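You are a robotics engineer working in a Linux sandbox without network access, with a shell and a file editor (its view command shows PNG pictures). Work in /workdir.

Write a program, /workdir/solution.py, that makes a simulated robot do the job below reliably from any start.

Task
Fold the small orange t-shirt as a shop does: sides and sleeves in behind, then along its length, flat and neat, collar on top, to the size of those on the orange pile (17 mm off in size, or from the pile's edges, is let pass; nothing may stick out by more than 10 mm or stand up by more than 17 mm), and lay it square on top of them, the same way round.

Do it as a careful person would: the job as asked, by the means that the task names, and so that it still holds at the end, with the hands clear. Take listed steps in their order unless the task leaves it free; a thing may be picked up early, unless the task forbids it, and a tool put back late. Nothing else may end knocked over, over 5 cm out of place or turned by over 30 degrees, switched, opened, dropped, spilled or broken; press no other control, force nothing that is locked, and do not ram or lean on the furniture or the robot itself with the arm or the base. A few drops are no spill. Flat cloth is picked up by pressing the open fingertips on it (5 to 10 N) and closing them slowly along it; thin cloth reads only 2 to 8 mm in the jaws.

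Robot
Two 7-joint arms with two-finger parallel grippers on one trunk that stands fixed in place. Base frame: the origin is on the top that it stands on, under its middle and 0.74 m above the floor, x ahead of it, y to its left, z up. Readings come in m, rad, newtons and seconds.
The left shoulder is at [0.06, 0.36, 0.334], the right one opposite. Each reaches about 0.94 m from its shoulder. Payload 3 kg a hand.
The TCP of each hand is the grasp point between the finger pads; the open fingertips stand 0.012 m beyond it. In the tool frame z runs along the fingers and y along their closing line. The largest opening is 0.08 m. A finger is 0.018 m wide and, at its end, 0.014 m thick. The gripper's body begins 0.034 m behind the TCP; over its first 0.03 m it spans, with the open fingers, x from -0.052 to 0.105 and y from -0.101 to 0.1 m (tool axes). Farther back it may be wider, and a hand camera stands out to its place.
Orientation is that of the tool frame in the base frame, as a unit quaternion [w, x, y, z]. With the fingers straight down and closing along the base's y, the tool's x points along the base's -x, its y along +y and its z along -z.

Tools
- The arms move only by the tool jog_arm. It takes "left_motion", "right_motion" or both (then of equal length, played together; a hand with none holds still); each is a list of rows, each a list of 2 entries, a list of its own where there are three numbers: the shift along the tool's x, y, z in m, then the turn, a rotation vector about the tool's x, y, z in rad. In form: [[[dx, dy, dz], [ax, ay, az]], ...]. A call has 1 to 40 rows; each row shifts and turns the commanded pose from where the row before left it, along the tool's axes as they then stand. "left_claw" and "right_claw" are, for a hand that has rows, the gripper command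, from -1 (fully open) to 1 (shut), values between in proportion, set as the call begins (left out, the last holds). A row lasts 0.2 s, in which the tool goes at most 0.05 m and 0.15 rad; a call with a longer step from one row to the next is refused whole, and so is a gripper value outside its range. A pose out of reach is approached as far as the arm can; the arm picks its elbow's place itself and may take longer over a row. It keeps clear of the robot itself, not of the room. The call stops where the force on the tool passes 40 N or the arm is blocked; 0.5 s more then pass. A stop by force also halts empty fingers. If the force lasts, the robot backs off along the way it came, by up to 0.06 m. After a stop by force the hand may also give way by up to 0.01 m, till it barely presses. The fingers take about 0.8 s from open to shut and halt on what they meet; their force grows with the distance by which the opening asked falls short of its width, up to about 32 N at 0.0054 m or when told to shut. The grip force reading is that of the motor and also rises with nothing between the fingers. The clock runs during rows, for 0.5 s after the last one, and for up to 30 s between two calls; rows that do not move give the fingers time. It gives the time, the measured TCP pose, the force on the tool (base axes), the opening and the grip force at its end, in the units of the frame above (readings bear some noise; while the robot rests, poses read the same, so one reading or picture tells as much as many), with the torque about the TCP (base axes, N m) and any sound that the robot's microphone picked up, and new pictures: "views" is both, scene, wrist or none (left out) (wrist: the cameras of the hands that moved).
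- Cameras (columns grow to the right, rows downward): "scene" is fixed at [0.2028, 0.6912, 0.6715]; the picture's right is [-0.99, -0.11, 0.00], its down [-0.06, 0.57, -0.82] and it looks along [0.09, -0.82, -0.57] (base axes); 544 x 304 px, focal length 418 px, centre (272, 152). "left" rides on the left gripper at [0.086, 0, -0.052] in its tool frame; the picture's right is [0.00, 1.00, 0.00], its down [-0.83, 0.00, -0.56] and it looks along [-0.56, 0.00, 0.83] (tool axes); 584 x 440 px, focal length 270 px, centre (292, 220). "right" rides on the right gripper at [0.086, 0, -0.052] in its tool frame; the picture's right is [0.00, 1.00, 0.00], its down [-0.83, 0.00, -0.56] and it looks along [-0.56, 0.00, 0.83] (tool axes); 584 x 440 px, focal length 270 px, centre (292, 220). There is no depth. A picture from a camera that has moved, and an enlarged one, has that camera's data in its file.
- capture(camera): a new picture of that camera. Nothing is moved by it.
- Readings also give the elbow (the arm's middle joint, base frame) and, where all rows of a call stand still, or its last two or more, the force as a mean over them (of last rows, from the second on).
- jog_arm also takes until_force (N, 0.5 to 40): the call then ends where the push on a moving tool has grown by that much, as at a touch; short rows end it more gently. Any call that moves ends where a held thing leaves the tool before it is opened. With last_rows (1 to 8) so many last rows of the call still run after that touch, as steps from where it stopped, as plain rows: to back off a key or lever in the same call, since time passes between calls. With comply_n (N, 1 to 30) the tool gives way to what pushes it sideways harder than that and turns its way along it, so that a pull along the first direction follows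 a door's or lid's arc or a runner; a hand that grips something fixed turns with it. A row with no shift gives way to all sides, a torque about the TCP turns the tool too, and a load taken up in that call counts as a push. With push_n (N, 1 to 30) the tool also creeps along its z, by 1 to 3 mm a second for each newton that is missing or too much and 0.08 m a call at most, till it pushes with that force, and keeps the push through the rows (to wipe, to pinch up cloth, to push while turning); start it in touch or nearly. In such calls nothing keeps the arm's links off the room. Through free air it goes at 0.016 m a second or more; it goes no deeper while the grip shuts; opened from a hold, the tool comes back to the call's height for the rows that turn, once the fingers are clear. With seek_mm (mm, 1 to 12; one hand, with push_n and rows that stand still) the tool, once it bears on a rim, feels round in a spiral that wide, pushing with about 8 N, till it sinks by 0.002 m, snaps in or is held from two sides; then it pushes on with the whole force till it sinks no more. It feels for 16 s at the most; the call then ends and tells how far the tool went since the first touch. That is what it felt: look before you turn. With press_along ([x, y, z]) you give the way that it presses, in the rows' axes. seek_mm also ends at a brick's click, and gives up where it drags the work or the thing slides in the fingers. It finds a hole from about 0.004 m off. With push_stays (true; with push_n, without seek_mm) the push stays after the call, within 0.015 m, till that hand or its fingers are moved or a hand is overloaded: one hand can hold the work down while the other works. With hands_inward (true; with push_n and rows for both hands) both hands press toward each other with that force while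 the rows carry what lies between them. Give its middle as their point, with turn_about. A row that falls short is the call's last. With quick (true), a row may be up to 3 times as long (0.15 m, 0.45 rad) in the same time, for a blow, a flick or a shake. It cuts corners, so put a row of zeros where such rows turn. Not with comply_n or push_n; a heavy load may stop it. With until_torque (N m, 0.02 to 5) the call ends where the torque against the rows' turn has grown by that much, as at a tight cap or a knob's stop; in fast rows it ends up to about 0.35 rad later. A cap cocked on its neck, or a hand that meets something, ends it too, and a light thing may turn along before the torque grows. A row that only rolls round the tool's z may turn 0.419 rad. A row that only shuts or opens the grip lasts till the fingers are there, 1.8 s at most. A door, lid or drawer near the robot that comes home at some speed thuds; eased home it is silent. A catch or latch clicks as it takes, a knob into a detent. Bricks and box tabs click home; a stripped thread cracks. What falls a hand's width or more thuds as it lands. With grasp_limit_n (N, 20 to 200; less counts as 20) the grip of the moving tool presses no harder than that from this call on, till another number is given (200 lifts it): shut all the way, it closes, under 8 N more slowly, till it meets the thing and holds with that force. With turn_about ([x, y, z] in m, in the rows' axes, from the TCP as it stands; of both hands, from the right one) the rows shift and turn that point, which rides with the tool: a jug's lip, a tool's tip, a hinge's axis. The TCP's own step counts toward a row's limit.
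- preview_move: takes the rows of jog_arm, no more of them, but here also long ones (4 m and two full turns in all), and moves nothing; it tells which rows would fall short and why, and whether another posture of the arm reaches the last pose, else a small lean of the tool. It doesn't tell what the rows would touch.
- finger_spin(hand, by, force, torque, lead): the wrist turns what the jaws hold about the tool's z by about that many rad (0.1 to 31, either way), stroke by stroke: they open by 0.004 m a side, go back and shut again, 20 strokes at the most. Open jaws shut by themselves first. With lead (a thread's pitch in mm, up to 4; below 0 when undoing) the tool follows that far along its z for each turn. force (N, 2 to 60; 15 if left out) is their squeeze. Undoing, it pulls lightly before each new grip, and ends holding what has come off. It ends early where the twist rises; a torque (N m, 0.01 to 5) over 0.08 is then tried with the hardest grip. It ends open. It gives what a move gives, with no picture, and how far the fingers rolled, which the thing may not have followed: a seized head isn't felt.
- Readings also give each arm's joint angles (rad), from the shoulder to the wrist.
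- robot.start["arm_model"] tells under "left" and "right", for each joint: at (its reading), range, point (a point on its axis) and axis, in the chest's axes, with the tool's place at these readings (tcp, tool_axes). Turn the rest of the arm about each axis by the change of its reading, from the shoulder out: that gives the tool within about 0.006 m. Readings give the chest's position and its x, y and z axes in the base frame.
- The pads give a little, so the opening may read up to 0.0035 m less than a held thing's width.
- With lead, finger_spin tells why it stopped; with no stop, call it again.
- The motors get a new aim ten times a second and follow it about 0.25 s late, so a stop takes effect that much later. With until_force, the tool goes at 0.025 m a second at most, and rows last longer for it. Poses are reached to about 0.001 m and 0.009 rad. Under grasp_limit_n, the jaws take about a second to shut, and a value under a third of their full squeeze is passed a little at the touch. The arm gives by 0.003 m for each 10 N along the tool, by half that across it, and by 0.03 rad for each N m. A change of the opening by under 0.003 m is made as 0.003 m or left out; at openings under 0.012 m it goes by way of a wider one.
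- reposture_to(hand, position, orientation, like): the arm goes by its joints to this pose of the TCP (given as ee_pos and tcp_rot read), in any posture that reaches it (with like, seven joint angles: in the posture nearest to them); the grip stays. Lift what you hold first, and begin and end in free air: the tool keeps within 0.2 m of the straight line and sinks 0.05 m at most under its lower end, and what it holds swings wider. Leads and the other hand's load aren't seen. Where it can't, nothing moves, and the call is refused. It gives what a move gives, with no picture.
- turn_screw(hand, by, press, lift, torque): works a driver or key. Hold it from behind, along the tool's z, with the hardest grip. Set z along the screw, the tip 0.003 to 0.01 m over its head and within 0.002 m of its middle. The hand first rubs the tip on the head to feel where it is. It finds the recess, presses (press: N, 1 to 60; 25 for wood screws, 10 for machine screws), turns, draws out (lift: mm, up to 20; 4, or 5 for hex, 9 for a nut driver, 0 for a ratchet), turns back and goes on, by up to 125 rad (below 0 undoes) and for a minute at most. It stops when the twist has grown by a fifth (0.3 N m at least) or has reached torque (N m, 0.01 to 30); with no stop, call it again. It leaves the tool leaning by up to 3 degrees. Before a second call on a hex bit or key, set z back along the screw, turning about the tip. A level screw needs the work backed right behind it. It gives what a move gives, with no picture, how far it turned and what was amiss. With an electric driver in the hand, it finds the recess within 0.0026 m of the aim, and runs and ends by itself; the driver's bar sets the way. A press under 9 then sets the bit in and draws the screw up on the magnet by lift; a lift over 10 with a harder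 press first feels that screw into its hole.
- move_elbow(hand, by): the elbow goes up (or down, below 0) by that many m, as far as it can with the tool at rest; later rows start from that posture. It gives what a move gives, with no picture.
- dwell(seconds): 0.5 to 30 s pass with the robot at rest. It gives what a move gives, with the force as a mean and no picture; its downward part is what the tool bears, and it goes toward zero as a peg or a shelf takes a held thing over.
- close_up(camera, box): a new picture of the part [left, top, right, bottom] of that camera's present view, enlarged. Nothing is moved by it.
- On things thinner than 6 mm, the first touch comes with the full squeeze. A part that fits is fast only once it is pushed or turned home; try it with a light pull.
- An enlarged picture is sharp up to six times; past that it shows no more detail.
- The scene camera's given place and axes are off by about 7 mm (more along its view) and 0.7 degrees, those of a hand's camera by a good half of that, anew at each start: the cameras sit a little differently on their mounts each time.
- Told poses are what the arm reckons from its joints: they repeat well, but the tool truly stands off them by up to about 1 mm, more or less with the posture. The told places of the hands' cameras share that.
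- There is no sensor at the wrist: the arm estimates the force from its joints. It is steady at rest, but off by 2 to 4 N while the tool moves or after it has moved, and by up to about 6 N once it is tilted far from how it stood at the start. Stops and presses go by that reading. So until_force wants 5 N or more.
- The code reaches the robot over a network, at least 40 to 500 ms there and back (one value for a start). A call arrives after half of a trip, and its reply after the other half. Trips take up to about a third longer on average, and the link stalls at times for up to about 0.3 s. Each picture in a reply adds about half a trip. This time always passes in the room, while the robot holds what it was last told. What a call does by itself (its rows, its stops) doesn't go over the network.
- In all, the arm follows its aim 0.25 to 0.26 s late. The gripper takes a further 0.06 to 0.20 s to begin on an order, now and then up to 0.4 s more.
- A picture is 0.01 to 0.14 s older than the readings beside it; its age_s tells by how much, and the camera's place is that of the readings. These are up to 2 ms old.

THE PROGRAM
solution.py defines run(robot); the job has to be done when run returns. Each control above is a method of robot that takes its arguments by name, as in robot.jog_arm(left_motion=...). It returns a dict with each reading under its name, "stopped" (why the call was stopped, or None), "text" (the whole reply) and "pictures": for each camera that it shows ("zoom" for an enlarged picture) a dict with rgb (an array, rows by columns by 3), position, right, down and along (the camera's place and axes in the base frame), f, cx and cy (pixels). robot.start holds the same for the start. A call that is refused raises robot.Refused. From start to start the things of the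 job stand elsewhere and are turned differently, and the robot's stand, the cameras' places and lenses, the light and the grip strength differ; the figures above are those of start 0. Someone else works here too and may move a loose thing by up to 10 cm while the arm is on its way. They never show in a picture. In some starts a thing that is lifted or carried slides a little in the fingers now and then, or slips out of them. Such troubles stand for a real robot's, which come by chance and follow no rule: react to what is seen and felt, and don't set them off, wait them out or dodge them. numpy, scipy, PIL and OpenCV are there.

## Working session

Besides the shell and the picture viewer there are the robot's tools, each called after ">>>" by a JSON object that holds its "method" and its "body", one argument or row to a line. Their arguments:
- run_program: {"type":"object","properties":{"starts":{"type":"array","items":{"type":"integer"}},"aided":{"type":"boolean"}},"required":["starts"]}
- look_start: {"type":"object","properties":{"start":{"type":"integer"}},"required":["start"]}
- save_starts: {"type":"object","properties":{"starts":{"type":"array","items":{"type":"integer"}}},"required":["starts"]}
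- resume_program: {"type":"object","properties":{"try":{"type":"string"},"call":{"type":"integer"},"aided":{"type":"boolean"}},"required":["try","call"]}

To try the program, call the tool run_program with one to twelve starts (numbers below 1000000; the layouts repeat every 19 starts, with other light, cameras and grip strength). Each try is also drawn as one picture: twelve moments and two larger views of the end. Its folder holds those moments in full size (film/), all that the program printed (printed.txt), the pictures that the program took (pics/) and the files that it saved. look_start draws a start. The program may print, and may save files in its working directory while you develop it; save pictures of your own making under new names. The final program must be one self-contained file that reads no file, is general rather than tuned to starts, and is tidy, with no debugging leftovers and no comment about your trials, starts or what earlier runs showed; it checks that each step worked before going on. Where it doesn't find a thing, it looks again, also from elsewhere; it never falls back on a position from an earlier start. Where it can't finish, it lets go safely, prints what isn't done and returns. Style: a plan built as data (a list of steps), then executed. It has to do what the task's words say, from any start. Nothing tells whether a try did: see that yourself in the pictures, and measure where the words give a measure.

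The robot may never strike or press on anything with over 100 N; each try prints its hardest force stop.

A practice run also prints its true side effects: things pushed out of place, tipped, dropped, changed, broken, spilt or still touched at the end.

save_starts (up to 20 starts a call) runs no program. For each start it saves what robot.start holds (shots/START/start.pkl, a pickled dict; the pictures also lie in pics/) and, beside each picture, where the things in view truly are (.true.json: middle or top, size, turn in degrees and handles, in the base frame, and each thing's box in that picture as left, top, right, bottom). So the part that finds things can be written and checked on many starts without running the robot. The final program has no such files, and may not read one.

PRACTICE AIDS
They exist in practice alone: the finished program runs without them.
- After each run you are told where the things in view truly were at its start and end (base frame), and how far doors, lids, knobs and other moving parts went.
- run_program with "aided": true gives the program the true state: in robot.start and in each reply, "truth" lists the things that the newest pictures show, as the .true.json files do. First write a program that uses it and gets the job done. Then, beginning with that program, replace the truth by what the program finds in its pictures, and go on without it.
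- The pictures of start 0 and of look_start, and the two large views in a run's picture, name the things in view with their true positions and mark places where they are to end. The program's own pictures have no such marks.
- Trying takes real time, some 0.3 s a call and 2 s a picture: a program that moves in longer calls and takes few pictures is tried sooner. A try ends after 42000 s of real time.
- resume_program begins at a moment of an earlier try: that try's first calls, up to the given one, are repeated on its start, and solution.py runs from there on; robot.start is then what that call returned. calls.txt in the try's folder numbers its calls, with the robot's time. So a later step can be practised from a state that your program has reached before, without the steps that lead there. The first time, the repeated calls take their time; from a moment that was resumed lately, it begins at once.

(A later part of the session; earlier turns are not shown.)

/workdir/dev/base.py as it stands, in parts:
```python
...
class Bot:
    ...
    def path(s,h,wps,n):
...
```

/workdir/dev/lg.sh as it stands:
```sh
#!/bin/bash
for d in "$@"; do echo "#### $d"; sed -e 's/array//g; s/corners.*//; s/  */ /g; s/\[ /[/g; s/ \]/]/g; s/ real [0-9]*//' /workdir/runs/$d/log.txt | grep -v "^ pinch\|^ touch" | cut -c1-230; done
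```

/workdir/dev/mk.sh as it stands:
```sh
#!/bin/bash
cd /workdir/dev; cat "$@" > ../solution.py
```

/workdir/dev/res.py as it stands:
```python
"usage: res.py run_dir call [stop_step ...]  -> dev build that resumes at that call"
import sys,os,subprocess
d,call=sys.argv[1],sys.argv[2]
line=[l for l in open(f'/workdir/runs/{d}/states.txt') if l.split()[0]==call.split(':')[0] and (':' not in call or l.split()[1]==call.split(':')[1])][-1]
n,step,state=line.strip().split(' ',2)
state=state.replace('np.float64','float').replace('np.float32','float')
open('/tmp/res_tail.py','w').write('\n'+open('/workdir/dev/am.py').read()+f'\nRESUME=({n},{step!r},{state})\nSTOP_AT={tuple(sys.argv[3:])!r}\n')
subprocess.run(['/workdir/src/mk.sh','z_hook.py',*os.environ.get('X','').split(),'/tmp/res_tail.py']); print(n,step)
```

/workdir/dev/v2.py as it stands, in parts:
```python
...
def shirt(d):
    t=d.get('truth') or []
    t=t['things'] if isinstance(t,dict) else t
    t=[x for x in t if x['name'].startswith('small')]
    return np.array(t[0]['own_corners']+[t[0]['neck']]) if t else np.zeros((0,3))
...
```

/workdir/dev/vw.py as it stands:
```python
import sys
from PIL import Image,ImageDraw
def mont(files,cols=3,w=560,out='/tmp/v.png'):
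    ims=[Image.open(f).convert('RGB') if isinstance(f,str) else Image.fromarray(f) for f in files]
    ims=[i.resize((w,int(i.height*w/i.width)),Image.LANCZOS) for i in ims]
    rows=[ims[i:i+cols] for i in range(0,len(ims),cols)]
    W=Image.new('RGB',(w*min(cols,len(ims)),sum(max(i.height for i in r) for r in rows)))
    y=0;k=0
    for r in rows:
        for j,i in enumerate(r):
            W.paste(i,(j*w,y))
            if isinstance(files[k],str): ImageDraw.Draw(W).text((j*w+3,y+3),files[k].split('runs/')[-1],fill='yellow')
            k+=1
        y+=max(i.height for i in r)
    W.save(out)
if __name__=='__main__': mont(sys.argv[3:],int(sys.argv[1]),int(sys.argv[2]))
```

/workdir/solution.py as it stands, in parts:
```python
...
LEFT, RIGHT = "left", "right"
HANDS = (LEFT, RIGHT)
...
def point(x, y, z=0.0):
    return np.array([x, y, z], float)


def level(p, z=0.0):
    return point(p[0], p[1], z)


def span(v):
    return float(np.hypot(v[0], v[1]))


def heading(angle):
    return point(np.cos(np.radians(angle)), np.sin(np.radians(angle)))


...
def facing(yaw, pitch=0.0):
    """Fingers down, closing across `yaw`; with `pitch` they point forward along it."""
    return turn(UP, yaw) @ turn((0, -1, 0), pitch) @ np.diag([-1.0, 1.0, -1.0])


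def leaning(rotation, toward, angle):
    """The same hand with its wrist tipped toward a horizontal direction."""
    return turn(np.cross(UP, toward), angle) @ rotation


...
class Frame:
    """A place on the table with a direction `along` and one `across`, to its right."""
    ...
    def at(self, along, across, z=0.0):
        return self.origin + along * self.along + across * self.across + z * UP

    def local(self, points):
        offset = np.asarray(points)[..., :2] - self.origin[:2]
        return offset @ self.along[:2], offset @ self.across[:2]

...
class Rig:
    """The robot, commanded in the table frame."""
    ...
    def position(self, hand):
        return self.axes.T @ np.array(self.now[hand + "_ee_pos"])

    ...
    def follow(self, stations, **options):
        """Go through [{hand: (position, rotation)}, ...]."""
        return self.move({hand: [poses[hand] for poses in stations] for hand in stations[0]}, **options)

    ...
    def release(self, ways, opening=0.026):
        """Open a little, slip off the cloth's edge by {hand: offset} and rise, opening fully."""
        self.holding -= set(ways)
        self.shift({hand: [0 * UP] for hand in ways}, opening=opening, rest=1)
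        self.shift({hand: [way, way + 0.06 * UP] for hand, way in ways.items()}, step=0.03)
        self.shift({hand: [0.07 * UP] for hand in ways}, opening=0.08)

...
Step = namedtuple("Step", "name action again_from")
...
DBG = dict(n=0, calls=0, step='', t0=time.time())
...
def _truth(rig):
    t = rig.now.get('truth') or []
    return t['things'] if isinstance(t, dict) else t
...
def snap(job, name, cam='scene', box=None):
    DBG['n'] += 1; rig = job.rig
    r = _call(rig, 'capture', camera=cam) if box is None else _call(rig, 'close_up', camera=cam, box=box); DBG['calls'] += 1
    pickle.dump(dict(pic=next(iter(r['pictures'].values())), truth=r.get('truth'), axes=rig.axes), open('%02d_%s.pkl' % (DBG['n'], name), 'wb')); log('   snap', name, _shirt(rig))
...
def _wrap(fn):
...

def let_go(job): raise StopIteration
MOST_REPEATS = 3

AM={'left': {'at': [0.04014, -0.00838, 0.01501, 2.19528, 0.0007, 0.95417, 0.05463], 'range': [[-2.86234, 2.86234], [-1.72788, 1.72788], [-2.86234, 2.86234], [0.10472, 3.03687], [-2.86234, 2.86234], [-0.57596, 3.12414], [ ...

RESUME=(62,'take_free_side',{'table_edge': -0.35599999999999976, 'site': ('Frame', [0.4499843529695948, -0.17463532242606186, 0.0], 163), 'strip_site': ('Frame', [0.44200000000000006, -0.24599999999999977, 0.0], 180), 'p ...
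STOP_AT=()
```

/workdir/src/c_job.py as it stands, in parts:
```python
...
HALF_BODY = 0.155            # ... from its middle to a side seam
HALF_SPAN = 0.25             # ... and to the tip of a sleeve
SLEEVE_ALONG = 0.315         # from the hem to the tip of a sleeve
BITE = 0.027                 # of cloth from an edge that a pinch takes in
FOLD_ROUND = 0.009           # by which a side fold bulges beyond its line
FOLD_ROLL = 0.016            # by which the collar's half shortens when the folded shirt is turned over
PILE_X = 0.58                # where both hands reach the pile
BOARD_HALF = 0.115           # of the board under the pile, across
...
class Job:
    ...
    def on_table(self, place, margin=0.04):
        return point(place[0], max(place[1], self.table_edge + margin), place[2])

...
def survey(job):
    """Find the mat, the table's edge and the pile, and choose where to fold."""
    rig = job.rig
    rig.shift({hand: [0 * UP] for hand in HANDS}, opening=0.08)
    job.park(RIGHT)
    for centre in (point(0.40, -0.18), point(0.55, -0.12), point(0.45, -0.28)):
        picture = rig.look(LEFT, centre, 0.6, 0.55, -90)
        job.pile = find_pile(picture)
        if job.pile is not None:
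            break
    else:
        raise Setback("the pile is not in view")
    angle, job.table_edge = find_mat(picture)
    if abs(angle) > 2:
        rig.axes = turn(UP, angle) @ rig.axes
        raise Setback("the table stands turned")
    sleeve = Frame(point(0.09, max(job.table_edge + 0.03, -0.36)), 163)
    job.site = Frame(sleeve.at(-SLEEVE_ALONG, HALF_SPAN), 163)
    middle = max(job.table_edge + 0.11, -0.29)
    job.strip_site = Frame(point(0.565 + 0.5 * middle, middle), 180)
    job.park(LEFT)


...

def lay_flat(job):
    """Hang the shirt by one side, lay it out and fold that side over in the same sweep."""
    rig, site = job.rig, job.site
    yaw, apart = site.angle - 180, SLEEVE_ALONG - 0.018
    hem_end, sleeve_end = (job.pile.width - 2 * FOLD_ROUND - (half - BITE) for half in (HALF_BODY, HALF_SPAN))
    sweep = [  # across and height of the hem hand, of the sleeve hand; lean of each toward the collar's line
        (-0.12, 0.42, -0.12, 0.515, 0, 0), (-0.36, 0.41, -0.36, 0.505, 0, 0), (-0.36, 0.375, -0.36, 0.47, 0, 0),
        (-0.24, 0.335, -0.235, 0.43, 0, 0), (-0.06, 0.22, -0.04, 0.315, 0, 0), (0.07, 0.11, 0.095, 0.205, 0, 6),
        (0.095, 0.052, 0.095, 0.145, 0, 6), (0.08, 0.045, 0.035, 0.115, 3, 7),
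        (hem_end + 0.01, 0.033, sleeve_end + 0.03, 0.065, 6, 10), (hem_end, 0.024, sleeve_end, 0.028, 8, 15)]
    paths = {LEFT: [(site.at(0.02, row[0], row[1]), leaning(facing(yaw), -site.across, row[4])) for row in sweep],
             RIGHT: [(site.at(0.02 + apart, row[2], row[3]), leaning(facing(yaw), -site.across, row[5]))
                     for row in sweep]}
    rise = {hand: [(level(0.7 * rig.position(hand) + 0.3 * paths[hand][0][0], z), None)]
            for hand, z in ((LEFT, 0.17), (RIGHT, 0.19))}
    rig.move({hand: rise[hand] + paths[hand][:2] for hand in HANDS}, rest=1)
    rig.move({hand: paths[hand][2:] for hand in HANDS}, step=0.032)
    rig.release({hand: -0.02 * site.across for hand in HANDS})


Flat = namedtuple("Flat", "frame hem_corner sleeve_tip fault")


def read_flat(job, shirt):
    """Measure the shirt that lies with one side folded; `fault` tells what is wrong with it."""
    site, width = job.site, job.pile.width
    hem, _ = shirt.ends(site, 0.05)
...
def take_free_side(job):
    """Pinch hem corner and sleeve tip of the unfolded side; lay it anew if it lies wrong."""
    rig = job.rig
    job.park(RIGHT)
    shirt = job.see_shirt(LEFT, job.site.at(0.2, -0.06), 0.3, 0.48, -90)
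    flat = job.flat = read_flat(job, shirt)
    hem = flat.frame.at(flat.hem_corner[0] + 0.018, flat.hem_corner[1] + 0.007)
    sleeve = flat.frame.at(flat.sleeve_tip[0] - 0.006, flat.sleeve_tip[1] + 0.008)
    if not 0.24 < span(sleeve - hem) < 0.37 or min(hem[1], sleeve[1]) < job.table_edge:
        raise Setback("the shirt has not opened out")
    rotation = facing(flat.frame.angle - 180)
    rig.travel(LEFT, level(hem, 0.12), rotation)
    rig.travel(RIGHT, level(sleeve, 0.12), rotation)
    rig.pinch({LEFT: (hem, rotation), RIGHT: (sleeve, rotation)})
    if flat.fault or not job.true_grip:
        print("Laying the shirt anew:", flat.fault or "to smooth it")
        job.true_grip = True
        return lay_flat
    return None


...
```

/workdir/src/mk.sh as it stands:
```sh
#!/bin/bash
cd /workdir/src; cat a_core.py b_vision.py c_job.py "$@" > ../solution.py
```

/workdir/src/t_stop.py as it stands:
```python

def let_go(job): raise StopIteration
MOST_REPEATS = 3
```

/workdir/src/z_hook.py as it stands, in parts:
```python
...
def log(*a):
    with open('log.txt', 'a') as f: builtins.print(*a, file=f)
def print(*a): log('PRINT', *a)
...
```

View /tmp/v.png

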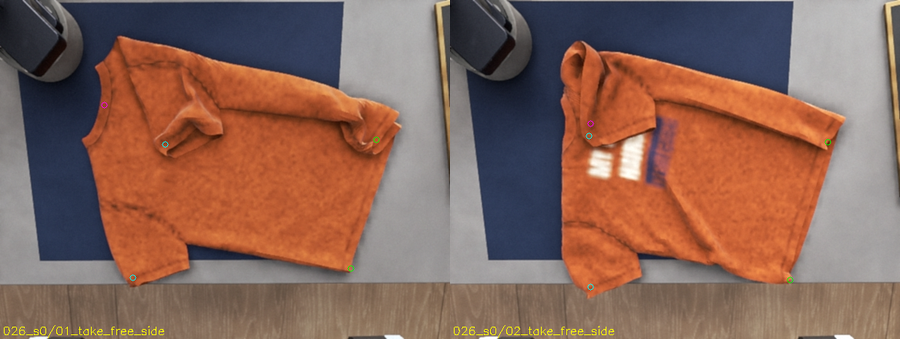

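```bash
cd /workdir; python3 - <<'EOF'
c=open('src/c_job.py').read()
c=c.replace("""(-0.06, 0.22, -0.04, 0.315, 0, 0), (0.07, 0.11, 0.095, 0.205, 0, 6),
        (0.095, 0.052, 0.095, 0.145, 0, 6), (0.08, 0.045, 0.035, 0.115, 3, 7),
        (hem_end + 0.01, 0.033, sleeve_end + 0.03, 0.065, 6, 10)""","""(-0.06, 0.22, -0.03, 0.315, 0, 12), (0.087, 0.10, 0.137, 0.19, 0, 28),
        (0.10, 0.05, 0.115, 0.135, 0, 26), (0.08, 0.045, 0.035, 0.11, 3, 18),
        (hem_end + 0.01, 0.033, sleeve_end + 0.03, 0.065, 6, 15)""")
c=c.replace("min(hem[1], sleeve[1]) < job.table_edge:","min(hem[1], sleeve[1]) < job.table_edge - 0.015:")
c=c.replace("""    rotation = facing(flat.frame.angle - 180)
""","""    hem, sleeve, rotation = job.on_table(hem, 0.008), job.on_table(sleeve, 0.008), facing(flat.frame.angle - 180)
""")
open('src/c_job.py','w').write(c)
EOF
src/mk.sh z_hook.py; python3 dev/mock.py 0 | grep lay_flat; X=t_stop.py python3 dev/res.py 022_start0 62; sed -i 's/0.2163420021533966, 0.17947614192962646/0.228, 0.188/' solution.py
```

```text
    ('lay_flat', 'rpole') (-0.018, 72, [0.2, 0.05, 0.19], [1.27, 0.12, 0.24, 2.44, 0.93, 0.28, 0.16])
62 take_free_side
```

>>> {"method": "resume_program", "body": {
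  "try": "022_start0",
  "call": 62,
  "aided": true
}}

```text
start 0: the program ran to its end; ended at 225 s after 51 calls; force stops 0; side effects: kt board was pushed out of place; kt tee is still touched; picture: runs/027_start0/film.png
truly, at the start (base frame, m): small orange t-shirt middle [0.178, 0.033, 0.022], its own corners (two of the hem, then the upper outer ends) [[0.227, 0.007, 0.003], [0.171, 0.033, 0.002], [0.208, 0.097, 0.001], [0.114, -0.072, 0.002]], the middle of its top edge [0.122, 0.048, 0.002], 22% lying open; folded orange t-shirt middle [0.448, 0.304, 0.037], turned 57.0 degrees; folded orange t-shirt middle [0.432, 0.303, 0.016], turned 54.0 degrees; shirt board middle [0.441, 0.303, 0.003], turned 55.0 degrees
truly, at the end (base frame, m): small orange t-shirt middle [0.281, 0.052, 0.008], its own corners (two of the hem, then the upper outer ends) [[0.519, 0.034, 0.004], [0.42, 0.235, 0.006], [0.18, -0.011, 0.013], [0.288, -0.168, 0.005]], the middle of its top edge [0.169, 0.034, 0.002], 66% lying open; shirt board middle [0.519, 0.425, 0.003], turned 57.0 degrees; folded orange t-shirt middle [0.51, 0.425, 0.016], turned 56.0 degrees; folded orange t-shirt middle [0.526, 0.426, 0.037], turned 59.0 degrees
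```

```bash
cd /workdir; d=$(ls runs | tail -1); dev/lg.sh $d | head -70; python3 dev/v2.py 4 450 $(ls runs/$d/*.pkl | grep -v "board" | tail -n +2 | head -12)
```

```text
#### 027_start0
STEP take_free_side call 62 t=121
 pic 01_take_free_side open 0.77 top 0.031 
 flat [0.468 -0.185 0.] 165.7 [0. -0.148] [0.324 -0.257] 
PRINT Laying the shirt anew: to smooth it
STEP lay_flat call 71 t=136 ('l', 0.003) ('r', 0.0027)
STEP take_free_side call 76 t=151
 pic 02_take_free_side open 0.70 top 0.047 
 flat [0.456 -0.182 0.] 164.3 [0.001 -0.155] [0.306 -0.251] it lies face up, its length is off
PRINT Laying the shirt anew: it lies face up, its length is off
STEP lay_flat call 85 t=165 ('l', 0.0025) ('r', 0.0025)
STEP take_free_side call 90 t=181
 pic 03_take_free_side open 0.69 top 0.039 
 flat [0.449 -0.169 0.] 168.3 [0.033 -0.163] [0.311 -0.241] the fold is crooked, the hem's corner is tucked in
PRINT Laying the shirt anew: the fold is crooked, the hem's corner is tucked in
STEP lay_flat call 99 t=196 ('l', 0.0025) ('r', 0.0022)
STEP take_free_side call 104 t=212
 pic 04_take_free_side open 0.67 top 0.046 
 flat [0.456 -0.183 0.] 163.9 [0.022 -0.171] [0.314 -0.245] it lies face up, its length is off, the fold is crooked
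PRINT Laying the shirt anew: it lies face up, its length is off, the fold is crooked
STOPPED
END
```

View /tmp/v.png

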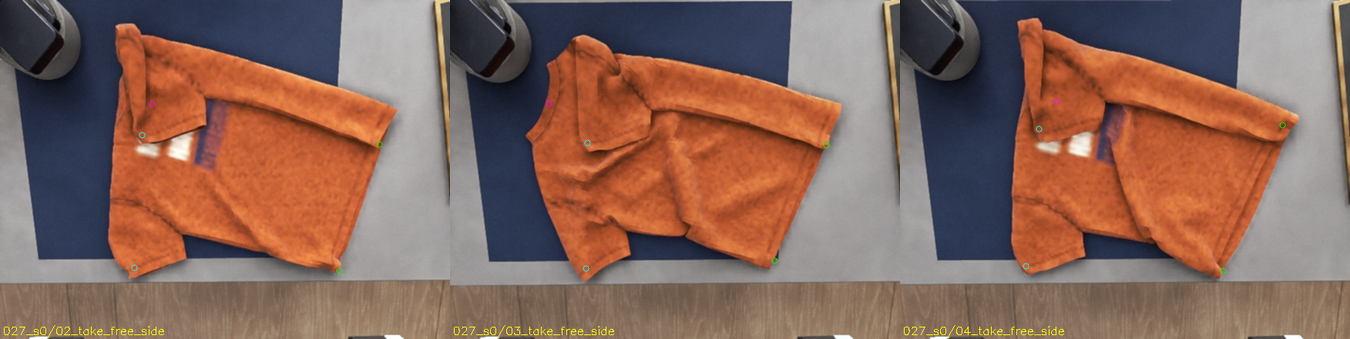

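```bash
cd /workdir; python3 - <<'EOF'
c=open('src/c_job.py').read()
def cut(a,b): return c[c.index(a):c.index(b)]
c=c.replace(cut("def lay_flat(job):","Flat = namedtuple"),'''def lay_flat(job):
    """Hang the shirt by one side, lay it out and fold that side over in the same sweep."""
    rig, site = job.rig, job.site
    way, upright = heading(site.angle - 90 - SKEW), facing(site.angle - 180)
    grips = {LEFT: (0.018, HALF_BODY - BITE), RIGHT: (SLEEVE_ALONG - 0.006 + APART, HALF_SPAN - BITE)}
    drop = (site.at(*grips[RIGHT]) - site.at(*grips[LEFT])) @ way
    # Way left to its place in the spread shirt, height and lean of the hand that has the sleeve.
    sweep = [(0.343, 0.515, 0), (0.583, 0.505, 0), (0.583, 0.465, 0), (0.458, 0.425, 0), (0.253, 0.31, 10),
             (0.115, 0.215, 24)]
    stations = [{hand: (site.at(*grips[hand], z - lower) - (short - lower * min(short / 0.25, 1)) * way,
                        leaning(upright, -site.across, lean * (hand == RIGHT)))
                 for hand, lower in ((LEFT, drop), (RIGHT, 0.0))} for short, z, lean in sweep]
    # Place across the shirt, height and lean of the left hand and of the right while they fold.
    hem_end, sleeve_end = (job.pile.width - 2 * FOLD_ROUND - grips[hand][1] for hand in HANDS)
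    fold = [((0.095, 0.085, 0), (0.137, 0.175, 28)), ((0.10, 0.05, 0), (0.115, 0.135, 26)),
            ((0.08, 0.045, 3), (0.035, 0.11, 18)), ((hem_end + 0.01, 0.033, 6), (sleeve_end + 0.03, 0.065, 15)),
            ((hem_end, 0.024, 8), (sleeve_end, 0.028, 15))]
    stations += [{hand: (site.at(grips[hand][0], across, z), leaning(upright, -site.across, lean))
                  for hand, (across, z, lean) in zip(HANDS, row)} for row in fold]
    rise = {hand: (level(0.7 * rig.position(hand) + 0.3 * stations[0][hand][0], 0.18), None) for hand in HANDS}
    rig.follow([rise] + stations[:2], rest=1)
    rig.follow(stations[2:], step=0.032)
    rig.release({hand: -0.02 * site.across for hand in HANDS})


''')
c=c.replace("PILE_X = 0.58 ","SKEW = 11                    # of the hanging shirt, so that neither collar nor hem droops far\nAPART = 0.0\nPILE_X = 0.58 ")
c=c.replace("""    sleeve = Frame(point(0.09, max(job.table_edge + 0.03, -0.36)), 163)
    job.site = Frame(sleeve.at(-SLEEVE_ALONG, HALF_SPAN), 163)""","""    sleeve = Frame(point(0.13, max(job.table_edge + 0.022, -0.36)), 171)
    job.site = Frame(sleeve.at(-SLEEVE_ALONG, HALF_SPAN), sleeve.angle)""")
open('src/c_job.py','w').write(c)
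open('src/t_lay.py','w').write('''
def let_go(job): raise StopIteration
MOST_REPEATS = 99
VARS = [(11, 0), (11, 0), (11, -0.025), (11, -0.025), (18, 0), (18, 0), (0, -0.03), (0, -0.03)]
_rf = read_flat
def read_flat(job, shirt):
    global SKEW, APART
    f = _rf(job, shirt)
    if not VARS: raise StopIteration
    SKEW, APART = VARS.pop(0); log('   next', SKEW, APART)
    sleeve = Frame(point(0.13, max(job.table_edge + 0.022, -0.36)), 171)
    job.site = Frame(sleeve.at(-SLEEVE_ALONG, HALF_SPAN), sleeve.angle)
    return f._replace(fault='test')
''')
EOF
src/mk.sh z_hook.py; python3 dev/mock.py 0 3 | grep lay_flat; X=t_lay.py python3 dev/res.py 022_start0 62; sed -i 's/0.2163420021533966, 0.17947614192962646/0.228, 0.188/' solution.py
```

```text
    ('lay_flat', 'rpole') (-0.014, 72, [0.2, 0.05, 0.18], [1.28, 0.15, 0.22, 2.42, 0.97, 0.34, -0.02])
    ('lay_flat', 'rpole') (0.003, 236, [0.2, 0.02, 0.18], [1.24, 0.11, 0.21, 2.47, 1.0, 0.36, -0.09])
62 take_free_side
```

>>> {"method": "resume_program", "body": {
  "try": "022_start0",
  "call": 62,
  "aided": true
}}

```text
start 0: the program ran to its end; ended at 187 s after 31 calls; force stops 0; side effects: kt board was pushed out of place; picture: runs/028_start0/film.png
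truly, at the start (base frame, m): small orange t-shirt middle [0.178, 0.033, 0.022], its own corners (two of the hem, then the upper outer ends) [[0.227, 0.007, 0.003], [0.171, 0.033, 0.002], [0.208, 0.097, 0.001], [0.114, -0.072, 0.002]], the middle of its top edge [0.122, 0.048, 0.002], 22% lying open; folded orange t-shirt middle [0.448, 0.304, 0.037], turned 57.0 degrees; folded orange t-shirt middle [0.432, 0.303, 0.016], turned 54.0 degrees; shirt board middle [0.441, 0.303, 0.003], turned 55.0 degrees
truly, at the end (base frame, m): small orange t-shirt middle [0.277, 0.089, 0.008], its own corners (two of the hem, then the upper outer ends) [[0.387, 0.28, 0.012], [0.445, 0.121, 0.002], [0.35, -0.119, 0.006], [0.21, 0.008, 0.015]], the middle of its top edge [0.116, -0.002, 0.002], 64% lying open
```

```bash
cd /workdir; d=$(ls runs | tail -1); dev/lg.sh $d | grep -v "^STEP\|anew" | head -70; python3 dev/v2.py 4 450 $(ls runs/$d/*.pkl | grep -v "board" | tail -n +2 | head -12)
```

```text
#### 028_start0
 pic 01_take_free_side open 0.77 top 0.031 
 flat [0.468 -0.185 0.] 165.7 [0. -0.148] [0.324 -0.257] 
 next 11 0
 pic 02_take_free_side open 0.72 top 0.027 
 flat [0.467 -0.149 0.] 169.5 [-0.002 -0.123] [0.3 -0.247] it lies face up, the fold is crooked, the sleeve is not spread
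 next 11 0
 pic 03_take_free_side open 0.64 top 0.040 
 flat [0.441 -0.139 0.] 171.5 [0.027 -0.148] [0.247 -0.238] its length is off, the sleeve is not spread
 next 11 -0.025
PRINT Could not take the other side: the shirt has not opened out.
STOPPED
END
```

View /tmp/v.png

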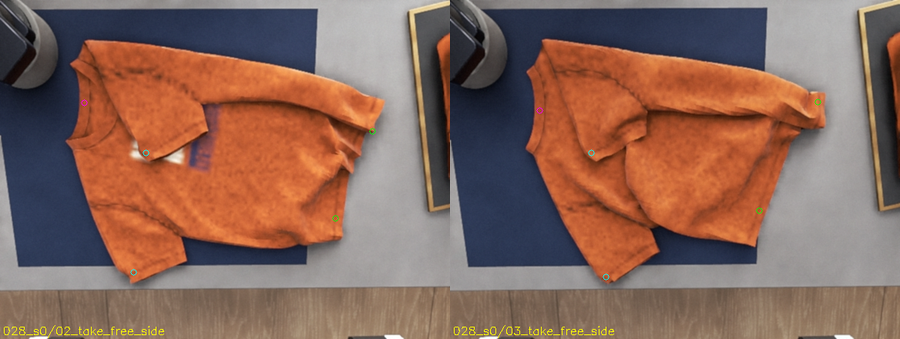

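```bash
cd /workdir; which gcc cc g++ clang tcc; python3 -c "import numba" 2>&1 | tail -1; cat > src/t_hang.py <<'EOF'

def let_go(job): raise StopIteration
def hang(job):
    rig = job.rig; F = Frame(point(0.45, -0.27), 170)
    def pose(apart, dz, yr=0, yl=0):
        return {LEFT: (F.at(0.018, 0, 0.54 - dz), facing(-10 + yl)), RIGHT: (F.at(0.018 + apart, 0, 0.54), facing(-10 + yr))}
    first = pose(0.29, 0.095)
    rig.follow([{h: (level(0.7 * rig.position(h) + 0.3 * first[h][0], 0.18), None) for h in HANDS}, first], rest=3)
    for cfg in [(0.29, 0.095), (0.31, 0.095), (0.27, 0.095), (0.25, 0.095), (0.27, 0.065), (0.30, 0.065), (0.32, 0.065), (0.32, 0.035), (0.30, 0.035), (0.28, 0.035),
                (0.29, 0.095), (0.29, 0.095, 45), (0.29, 0.095, -45), (0.29, 0.065, -45), (0.29, 0.065, 45), (0.29, 0.065, 0, 40), (0.29, 0.065, 0, -40)]:
        rig.follow([pose(*cfg)], step=0.012, rest=5)
        snap(job, 'h' + '_'.join(str(round(x * 1000 if abs(x) < 1 else x)) for x in cfg), 'scene', [130, 0, 450, 200])
        t = [x for x in _truth(rig) if x['name'].startswith('small')]
        if t:
            P = np.array(t[0]['own_corners'] + [t[0]['neck']]) @ rig.axes; a, b = F.local(P)
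            log('   CFG', cfg, ' '.join('%s(%d,%d,%d)' % (n, 1000 * a[i], 1000 * b[i], 1000 * (0.54 - P[i, 2])) for i, n in enumerate(['h', 'h', 's', 's', 'n']) if 0.54 - P[i, 2] > 0.14))
    raise StopIteration
PLAN = [Step(s.name, _wrap(hang), s.again_from) if s.action.__name__ == 'lay_flat' else s for s in PLAN]
lay_flat = [s.action for s in PLAN if s.action.__name__ == 'hang'][0]
EOF
X=t_hang.py python3 dev/res.py 022_start0 62; sed -i 's/0.2163420021533966, 0.17947614192962646/0.228, 0.188/' solution.py
```

```text
ModuleNotFoundError: No module named 'numba'
62 take_free_side
which: no gcc in (/usr/local/sbin:/usr/local/bin:/usr/sbin:/usr/bin:/sbin:/bin)
which: no cc in (/usr/local/sbin:/usr/local/bin:/usr/sbin:/usr/bin:/sbin:/bin)
which: no g++ in (/usr/local/sbin:/usr/local/bin:/usr/sbin:/usr/bin:/sbin:/bin)
which: no clang in (/usr/local/sbin:/usr/local/bin:/usr/sbin:/usr/bin:/sbin:/bin)
which: no tcc in (/usr/local/sbin:/usr/local/bin:/usr/sbin:/usr/bin:/sbin:/bin)
```

>>> {"method": "resume_program", "body": {
  "try": "022_start0",
  "call": 62,
  "aided": true
}}

```text
start 0: the program ran to its end; ended at 183 s after 44 calls; force stops 0; side effects: kt board was pushed out of place; kt tee is still touched; picture: runs/029_start0/film.png
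truly, at the start (base frame, m): small orange t-shirt middle [0.178, 0.033, 0.022], its own corners (two of the hem, then the upper outer ends) [[0.227, 0.007, 0.003], [0.171, 0.033, 0.002], [0.208, 0.097, 0.001], [0.114, -0.072, 0.002]], the middle of its top edge [0.122, 0.048, 0.002], 22% lying open; folded orange t-shirt middle [0.448, 0.304, 0.037], turned 57.0 degrees; folded orange t-shirt middle [0.432, 0.303, 0.016], turned 54.0 degrees; shirt board middle [0.441, 0.303, 0.003], turned 55.0 degrees
truly, at the end (base frame, m): small orange t-shirt middle [0.353, 0.022, 0.299], its own corners (two of the hem, then the upper outer ends) [[0.552, 0.146, 0.177], [0.512, 0.109, 0.46], [0.249, -0.056, 0.526], [0.3, -0.016, 0.056]], the middle of its top edge [0.206, -0.039, 0.279], 13% lying open
```

```bash
cd /workdir; d=$(ls runs | tail -1); grep "CFG\|PRINT\|note\|Error" runs/$d/log.txt; python3 dev/v2.py 5 360 $(ls runs/$d/*_h*.pkl | head -15)
```

```text
PRINT Laying the shirt anew: to smooth it
   CFG (0.29, 0.095) h(-15,-9,397) s(290,-1,485) n(348,48,259)
   CFG (0.31, 0.095) h(-6,-19,395) s(295,1,486) n(369,37,261)
   CFG (0.27, 0.095) h(-24,-4,395) s(273,-8,486) n(323,36,261)
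   CFG (0.25, 0.095) h(-33,0,394) s(259,-10,486) n(303,38,261)
   CFG (0.27, 0.065) h(-54,8,359) s(246,0,485) n(324,36,262)
   CFG (0.3, 0.065) h(-42,-4,363) s(260,8,484) n(356,34,262)
   CFG (0.32, 0.065) h(-29,-20,363) s(266,12,481) n(370,34,263)
   CFG (0.32, 0.035) h(-58,-9,327) s(229,17,474) n(360,29,264)
   CFG (0.3, 0.035) h(-65,7,327) s(224,10,478) n(345,31,264)
   CFG (0.28, 0.035) h(-70,18,324) s(216,3,479) n(329,31,263)
   CFG (0.29, 0.095) h(-16,-3,396) s(287,-6,487) n(343,39,261)
   CFG (0.29, 0.095, 45) h(-14,-9,396) s(288,2,487) n(367,22,260)
   CFG (0.29, 0.095, -45) h(-17,-8,396) s(282,-7,486) n(314,52,261)
   CFG (0.29, 0.065, -45) h(-43,4,362) s(250,-4,483) n(313,53,262)
   CFG (0.29, 0.065, 45) h(-44,4,362) s(258,8,485) n(362,20,261)
   CFG (0.29, 0.065, 0, 40) h(-43,20,360) s(256,-1,484) n(343,38,261)
   CFG (0.29, 0.065, 0, -40) h(-45,-9,363) s(253,2,484) n(343,37,261)
```

View /tmp/v.png

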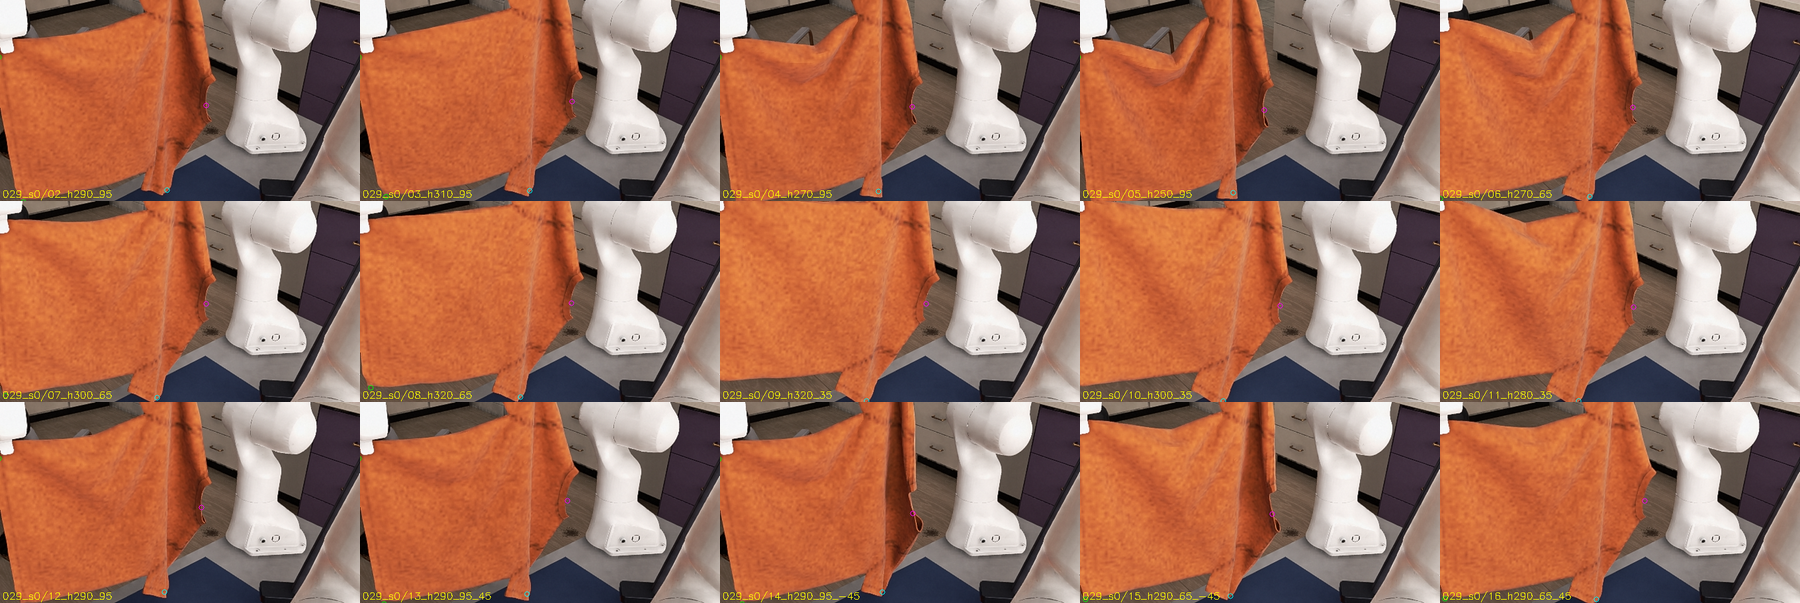

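```bash
cd /workdir; python3 - <<'EOF'
c=open('src/c_job.py').read()
c=c.replace("""    sweep = [(0.343, 0.515, 0), (0.583, 0.505, 0), (0.583, 0.465, 0), (0.458, 0.425, 0), (0.253, 0.31, 10),
             (0.115, 0.215, 24)]""","""    sweep = [(0.343, 0.515, 0, 1), (0.583, 0.505, 0, 1), (0.583, 0.465, 0, 1), (0.458, 0.425, 0, 1),
             (0.253, 0.31, 10, 1), (0.115, 0.215, 24, 0.4)]""")
c=c.replace("""                        leaning(upright, -site.across, lean * (hand == RIGHT)))
                 for hand, lower in ((LEFT, drop), (RIGHT, 0.0))} for short, z, lean in sweep]""","""                        leaning(facing(site.angle - 180 + twist * TWIST[hand]), -site.across, lean * (hand == RIGHT)))
                 for hand, lower in ((LEFT, drop), (RIGHT, 0.0))} for short, z, lean, twist in sweep]""")
c=c.replace("APART = 0.0\n","APART = 0.0\nTWIST = {LEFT: 0, RIGHT: 0}\n").replace("SKEW = 11 ","SKEW = 0  ")
c=c.replace("if not 0.24 < span(sleeve - hem) < 0.37 or","if not 0.2 < span(sleeve - hem) < 0.37 or")
open('src/c_job.py','w').write(c)
open('src/t_lay.py','w').write('''
def let_go(job): raise StopIteration
MOST_REPEATS = 99
VARS = [(0, 0.008, 0, 55), (0, 0.008, 0, 0), (0, 0.008, 0, 55), (0, 0.008, 0, -40), (0, 0.008, 0, 55), (0, 0.008, 0, 45)]
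_rf = read_flat
def read_flat(job, shirt):
    global SKEW, APART
    f = _rf(job, shirt)
    if not VARS: raise StopIteration
    SKEW, APART, TWIST[LEFT], TWIST[RIGHT] = v = VARS.pop(0); log('   next', v)
    sleeve = Frame(point(0.13, max(job.table_edge + 0.022, -0.36)), 171)
    job.site = Frame(sleeve.at(-SLEEVE_ALONG, HALF_SPAN), sleeve.angle); DBG['job'] = job
    return f._replace(fault='test')
_follow = Rig.follow
def follow(rig, st, **k):
    if DBG['step'] == 'lay_flat' and k.get('rest'):
        _follow(rig, st, **{**k, 'rest': 5}); job = DBG['job']
        snap(job, 'hang', 'scene', [130, 0, 450, 200])
        t = [x for x in _truth(rig) if x['name'].startswith('small')]
        if t:
            P = np.array(t[0]['own_corners'] + [t[0]['neck']]) @ rig.axes; a, b = job.site.local(P); z = rig.position(RIGHT)[2]; b = b + 0.36
            log('   HANG', ' '.join('%s(%d,%d,%d)' % (n, 1000 * a[i], 1000 * b[i], 1000 * (z - P[i, 2])) for i, n in enumerate(['h', 'h', 's', 's', 'n']) if z - P[i, 2] > 0.14))
    else: return _follow(rig, st, **k)
Rig.follow = follow
''')
EOF
X=t_lay.py python3 dev/res.py 022_start0 62; sed -i 's/0.2163420021533966, 0.17947614192962646/0.228, 0.188/' solution.py
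```

```text
62 take_free_side
```

>>> {"method": "resume_program", "body": {
  "try": "022_start0",
  "call": 62,
  "aided": true
}}

```text
start 0: the program ran to its end; ended at 330 s after 93 calls; force stops 0; side effects: kt board was pushed out of place; picture: runs/030_start0/film.png
truly, at the start (base frame, m): small orange t-shirt middle [0.178, 0.033, 0.022], its own corners (two of the hem, then the upper outer ends) [[0.227, 0.007, 0.003], [0.171, 0.033, 0.002], [0.208, 0.097, 0.001], [0.114, -0.072, 0.002]], the middle of its top edge [0.122, 0.048, 0.002], 22% lying open; folded orange t-shirt middle [0.448, 0.304, 0.037], turned 57.0 degrees; folded orange t-shirt middle [0.432, 0.303, 0.016], turned 54.0 degrees; shirt board middle [0.441, 0.303, 0.003], turned 55.0 degrees
truly, at the end (base frame, m): small orange t-shirt middle [0.289, 0.084, 0.01], its own corners (two of the hem, then the upper outer ends) [[0.416, 0.274, 0.016], [0.493, 0.112, 0.002], [0.352, -0.141, 0.001], [0.21, 0.01, 0.005]], the middle of its top edge [0.147, -0.001, 0.002], 63% lying open
```

```bash
cd /workdir; d=$(ls runs | tail -1); dev/lg.sh $d | grep -v "^STEP\|anew\|snap" | head -70; python3 dev/v2.py 4 450 $(ls runs/$d/*.pkl | grep -v "board" | tail -n +2 | head -12)
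```

```text
#### 030_start0
 pic 01_take_free_side open 0.77 top 0.031 
 flat [0.468 -0.185 0.] 165.7 [0. -0.148] [0.324 -0.257] 
 next (0, 0.008, 0, 55)
 HANG h(-9,-28,393) s(297,19,489) n(391,-24,256)
 pic 03_take_free_side open 0.76 top 0.025 
 flat [0.492 -0.144 0.] 171.2 [-0.001 -0.144] [0.309 -0.253] it lies face up
 next (0, 0.008, 0, 0)
 HANG h(7,-32,392) s(313,17,491) n(389,36,255)
 pic 05_take_free_side open 0.73 top 0.028 
 flat [0.473 -0.148 0.] 171.8 [0.005 -0.147] [0.311 -0.242] 
 next (0, 0.008, 0, 55)
 HANG h(-3,-49,387) s(291,18,493) n(377,-8,259)
 pic 07_take_free_side open 0.67 top 0.045 
 flat [0.488 -0.146 0.] 172.4 [0.008 -0.153] [0.301 -0.249] it lies face up, its length is off
 next (0, 0.008, 0, -40)
 HANG h(10,-1,384) s(281,10,491) n(377,38,259)
 pic 09_take_free_side open 0.69 top 0.053 
 flat [0.479 -0.133 0.] 177.1 [0.022 -0.158] [0.316 -0.243] 
 next (0, 0.008, 0, 55)
 HANG h(24,-61,383) s(292,24,489) n(372,13,257)
 pic 11_take_free_side open 0.65 top 0.048 
 flat [0.483 -0.149 0.] 171.2 [0.029 -0.163] [0.296 -0.243] it lies face up, its length is off, the fold is crooked, the hem's corner is tucked in, the sleeve is not spread
 next (0, 0.008, 0, 45)
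 HANG h(25,-24,380) s(277,17,488) n(382,-3,260)
 pic 13_take_free_side open 0.63 top 0.049 
 flat [0.466 -0.131 0.] 177.7 [0.042 -0.165] [0.306 -0.237] its length is off, the fold is crooked, the hem's corner is tucked in
STOPPED
END
```

View /tmp/v.png

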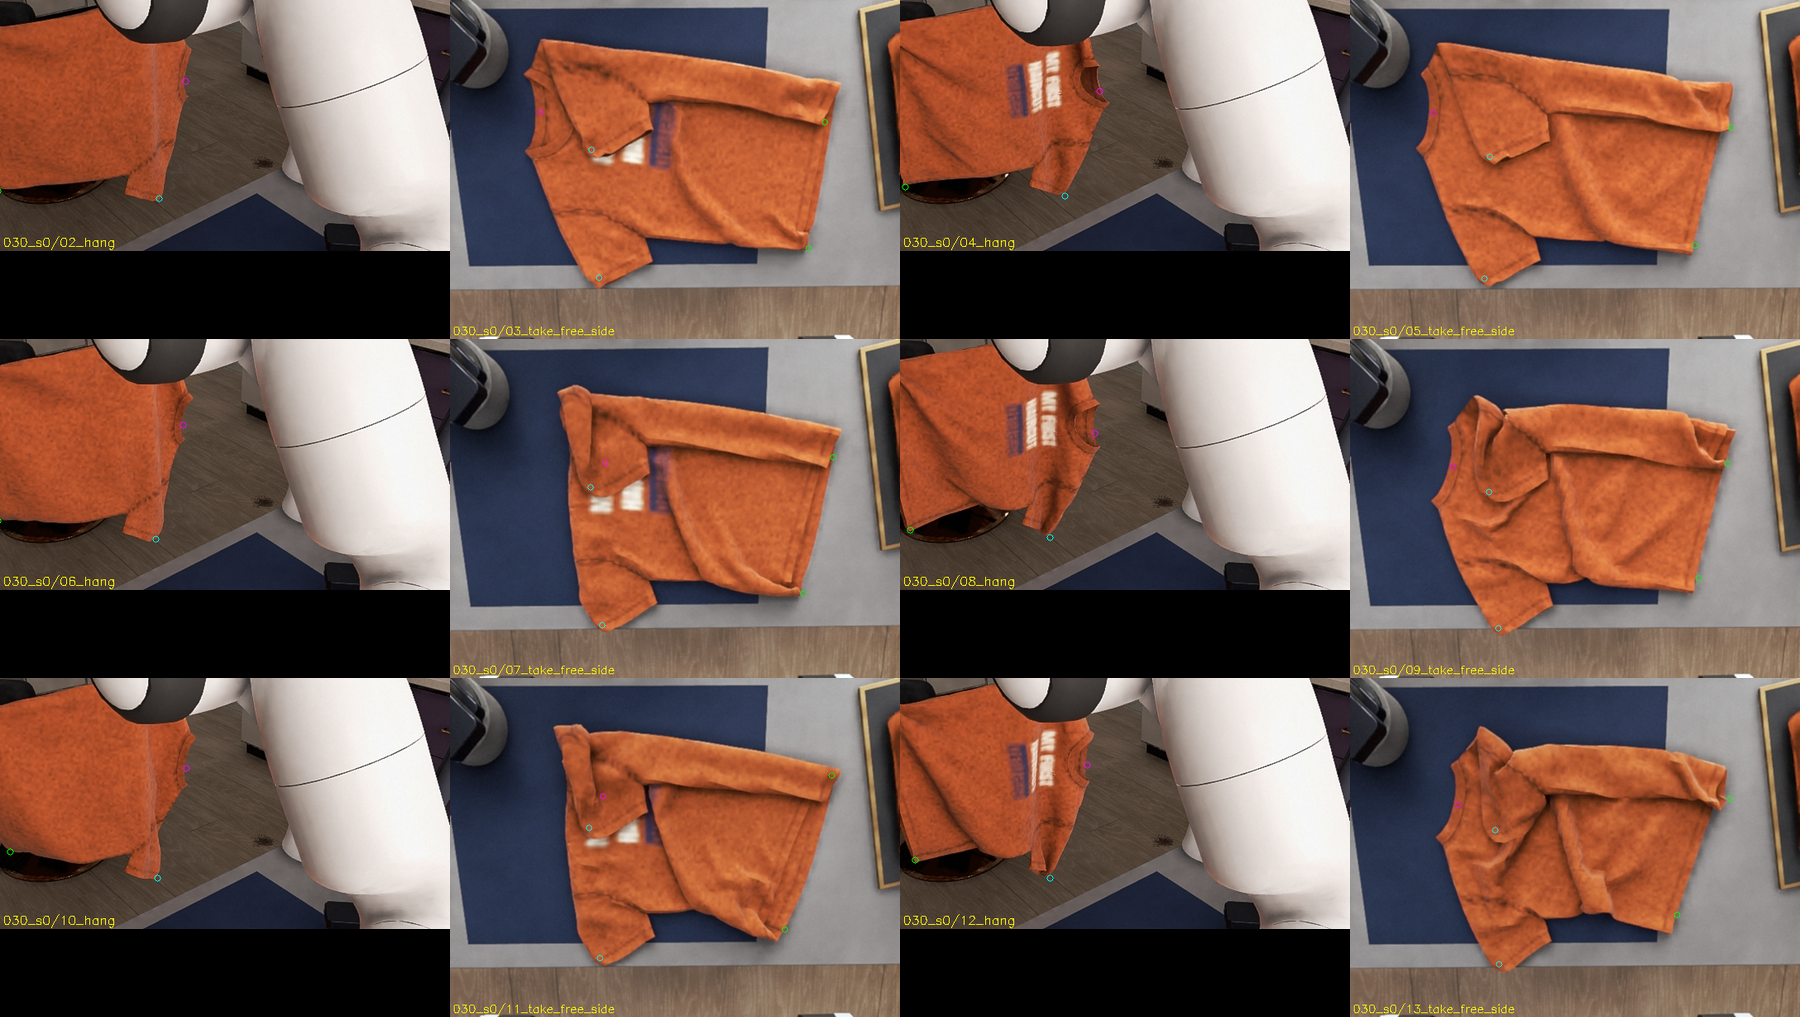

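```bash
cd /workdir; cat > /tmp/t2.py <<'EOF'
import pickle,numpy as np,glob,sys
sys.path.insert(0,'/workdir/dev'); from v2 import shirt
exec(open('/workdir/src/a_core.py').read())
np.set_printoptions(precision=0,suppress=True,linewidth=200)
s=Frame(point(0.13,-0.334),171); site=Frame(s.at(-0.315,0.25),171)
for f in sorted(glob.glob('/workdir/runs/030_start0/*.pkl')):
    d=pickle.load(open(f,'rb')); P=shirt(d)@d['axes']; a,b=site.local(P)
    if 'hang' in f: print(f[-12:], (1000*np.c_[a,b+0.36,P[:,2]-0.505]).round().tolist())
    else: print(f[-22:], (1000*np.c_[a,b,P[:,2]]).round().tolist())
EOF
python3 /tmp/t2.py; grep touch runs/030_start0/log.txt | cut -c1-200 | sed 's/array//g; s/  */ /g';  python3 dev/v2.py 2 800 o 0.29 -0.2 0.25 0.005 runs/030_start0/{05,09}_*.pkl
```

```text
/01_take_free_side.pkl [[27.0, -2.0, 14.0], [14.0, -196.0, 2.0], [350.0, -262.0, 8.0], [322.0, -54.0, 13.0], [416.0, -13.0, 2.0]]
/02_hang.pkl [[-9.0, -29.0, -396.0], [-0.0, -2.0, -112.0], [322.0, -6.0, -17.0], [298.0, 20.0, -492.0], [392.0, -24.0, -259.0]]
/03_take_free_side.pkl [[-21.0, -150.0, 5.0], [0.0, 36.0, 6.0], [324.0, -54.0, 11.0], [293.0, -246.0, 7.0], [403.0, -12.0, 2.0]]
/04_hang.pkl [[-4.0, 5.0, -99.0], [7.0, -33.0, -394.0], [313.0, 17.0, -493.0], [325.0, 0.0, -9.0], [390.0, 36.0, -257.0]]
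/05_take_free_side.pkl [[-7.0, 30.0, 9.0], [0.0, -147.0, 2.0], [317.0, -252.0, 1.0], [326.0, -64.0, 12.0], [414.0, -15.0, 2.0]]
/06_hang.pkl [[-4.0, -50.0, -389.0], [-9.0, -0.0, -110.0], [322.0, -8.0, -15.0], [292.0, 18.0, -495.0], [378.0, -9.0, -261.0]]
/07_take_free_side.pkl [[-12.0, -159.0, 7.0], [-9.0, 43.0, 6.0], [326.0, -50.0, 13.0], [289.0, -259.0, 2.0], [311.0, -13.0, 2.0]]
/08_hang.pkl [[-3.0, -7.0, -100.0], [10.0, -1.0, -385.0], [281.0, 10.0, -492.0], [326.0, 8.0, -12.0], [377.0, 38.0, -260.0]]
/09_take_free_side.pkl [[-2.0, 34.0, 7.0], [-1.0, -136.0, 2.0], [294.0, -264.0, 6.0], [328.0, -57.0, 10.0], [386.0, -29.0, 2.0]]
/10_hang.pkl [[24.0, -61.0, -386.0], [-0.0, -5.0, -137.0], [320.0, -7.0, -16.0], [292.0, 24.0, -492.0], [373.0, 14.0, -260.0]]
/11_take_free_side.pkl [[15.0, -159.0, 10.0], [1.0, 67.0, 12.0], [326.0, -54.0, 11.0], [292.0, -252.0, 1.0], [313.0, -7.0, 2.0]]
/12_hang.pkl [[-5.0, -2.0, -113.0], [26.0, -24.0, -383.0], [277.0, 17.0, -491.0], [323.0, -4.0, -15.0], [383.0, -4.0, -263.0]]
/13_take_free_side.pkl [[-2.0, 37.0, 16.0], [31.0, -140.0, 2.0], [294.0, -261.0, 1.0], [320.0, -56.0, 5.0], [377.0, -28.0, 2.0]]
 touch 71 ('l', ([ 0.416, -0.318, 0.015]), 0.003, [-3.5, 0.8, 5.6]) ('r', ([ 0.098, -0.348, 0.015]), 0.0025, [0.1, 3.8, 5.4]) gap 0.319
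 touch 86 ('l', ([ 0.455, -0.277, 0.015]), 0.0025, [1.0, 1.2, 5.1]) ('r', ([ 0.155, -0.339, 0.015]), 0.0025, [-0.4, 1.5, 5.6]) gap 0.306
 touch 101 ('l', ([ 0.431, -0.283, 0.015]), 0.0025, [-2.9, -1.1, 6.1]) ('r', ([ 0.138, -0.336, 0.015]), 0.0022, [-0.4, 0.4, 5.1]) gap 0.298
 touch 116 ('l', ([ 0.443, -0.288, 0.015]), 0.003, [-3.4, 0.2, 6.2]) ('r', ([ 0.164, -0.346, 0.015]), 0.0022, [-1.0, 0.8, 6.0]) gap 0.285
 touch 131 ('l', ([ 0.431, -0.282, 0.015]), 0.0022, [-0.7, 1.2, 7.0]) ('r', ([ 0.158, -0.348, 0.015]), 0.0025, [-1.9, 3.4, 5.6]) gap 0.281
 touch 146 ('l', ([ 0.413, -0.297, 0.015]), 0.0025, [-1.4, 0.6, 4.6]) ('r', ([ 0.162, -0.337, 0.015]), 0.0025, [1.0, 1.8, 6.0]) gap 0.254
```

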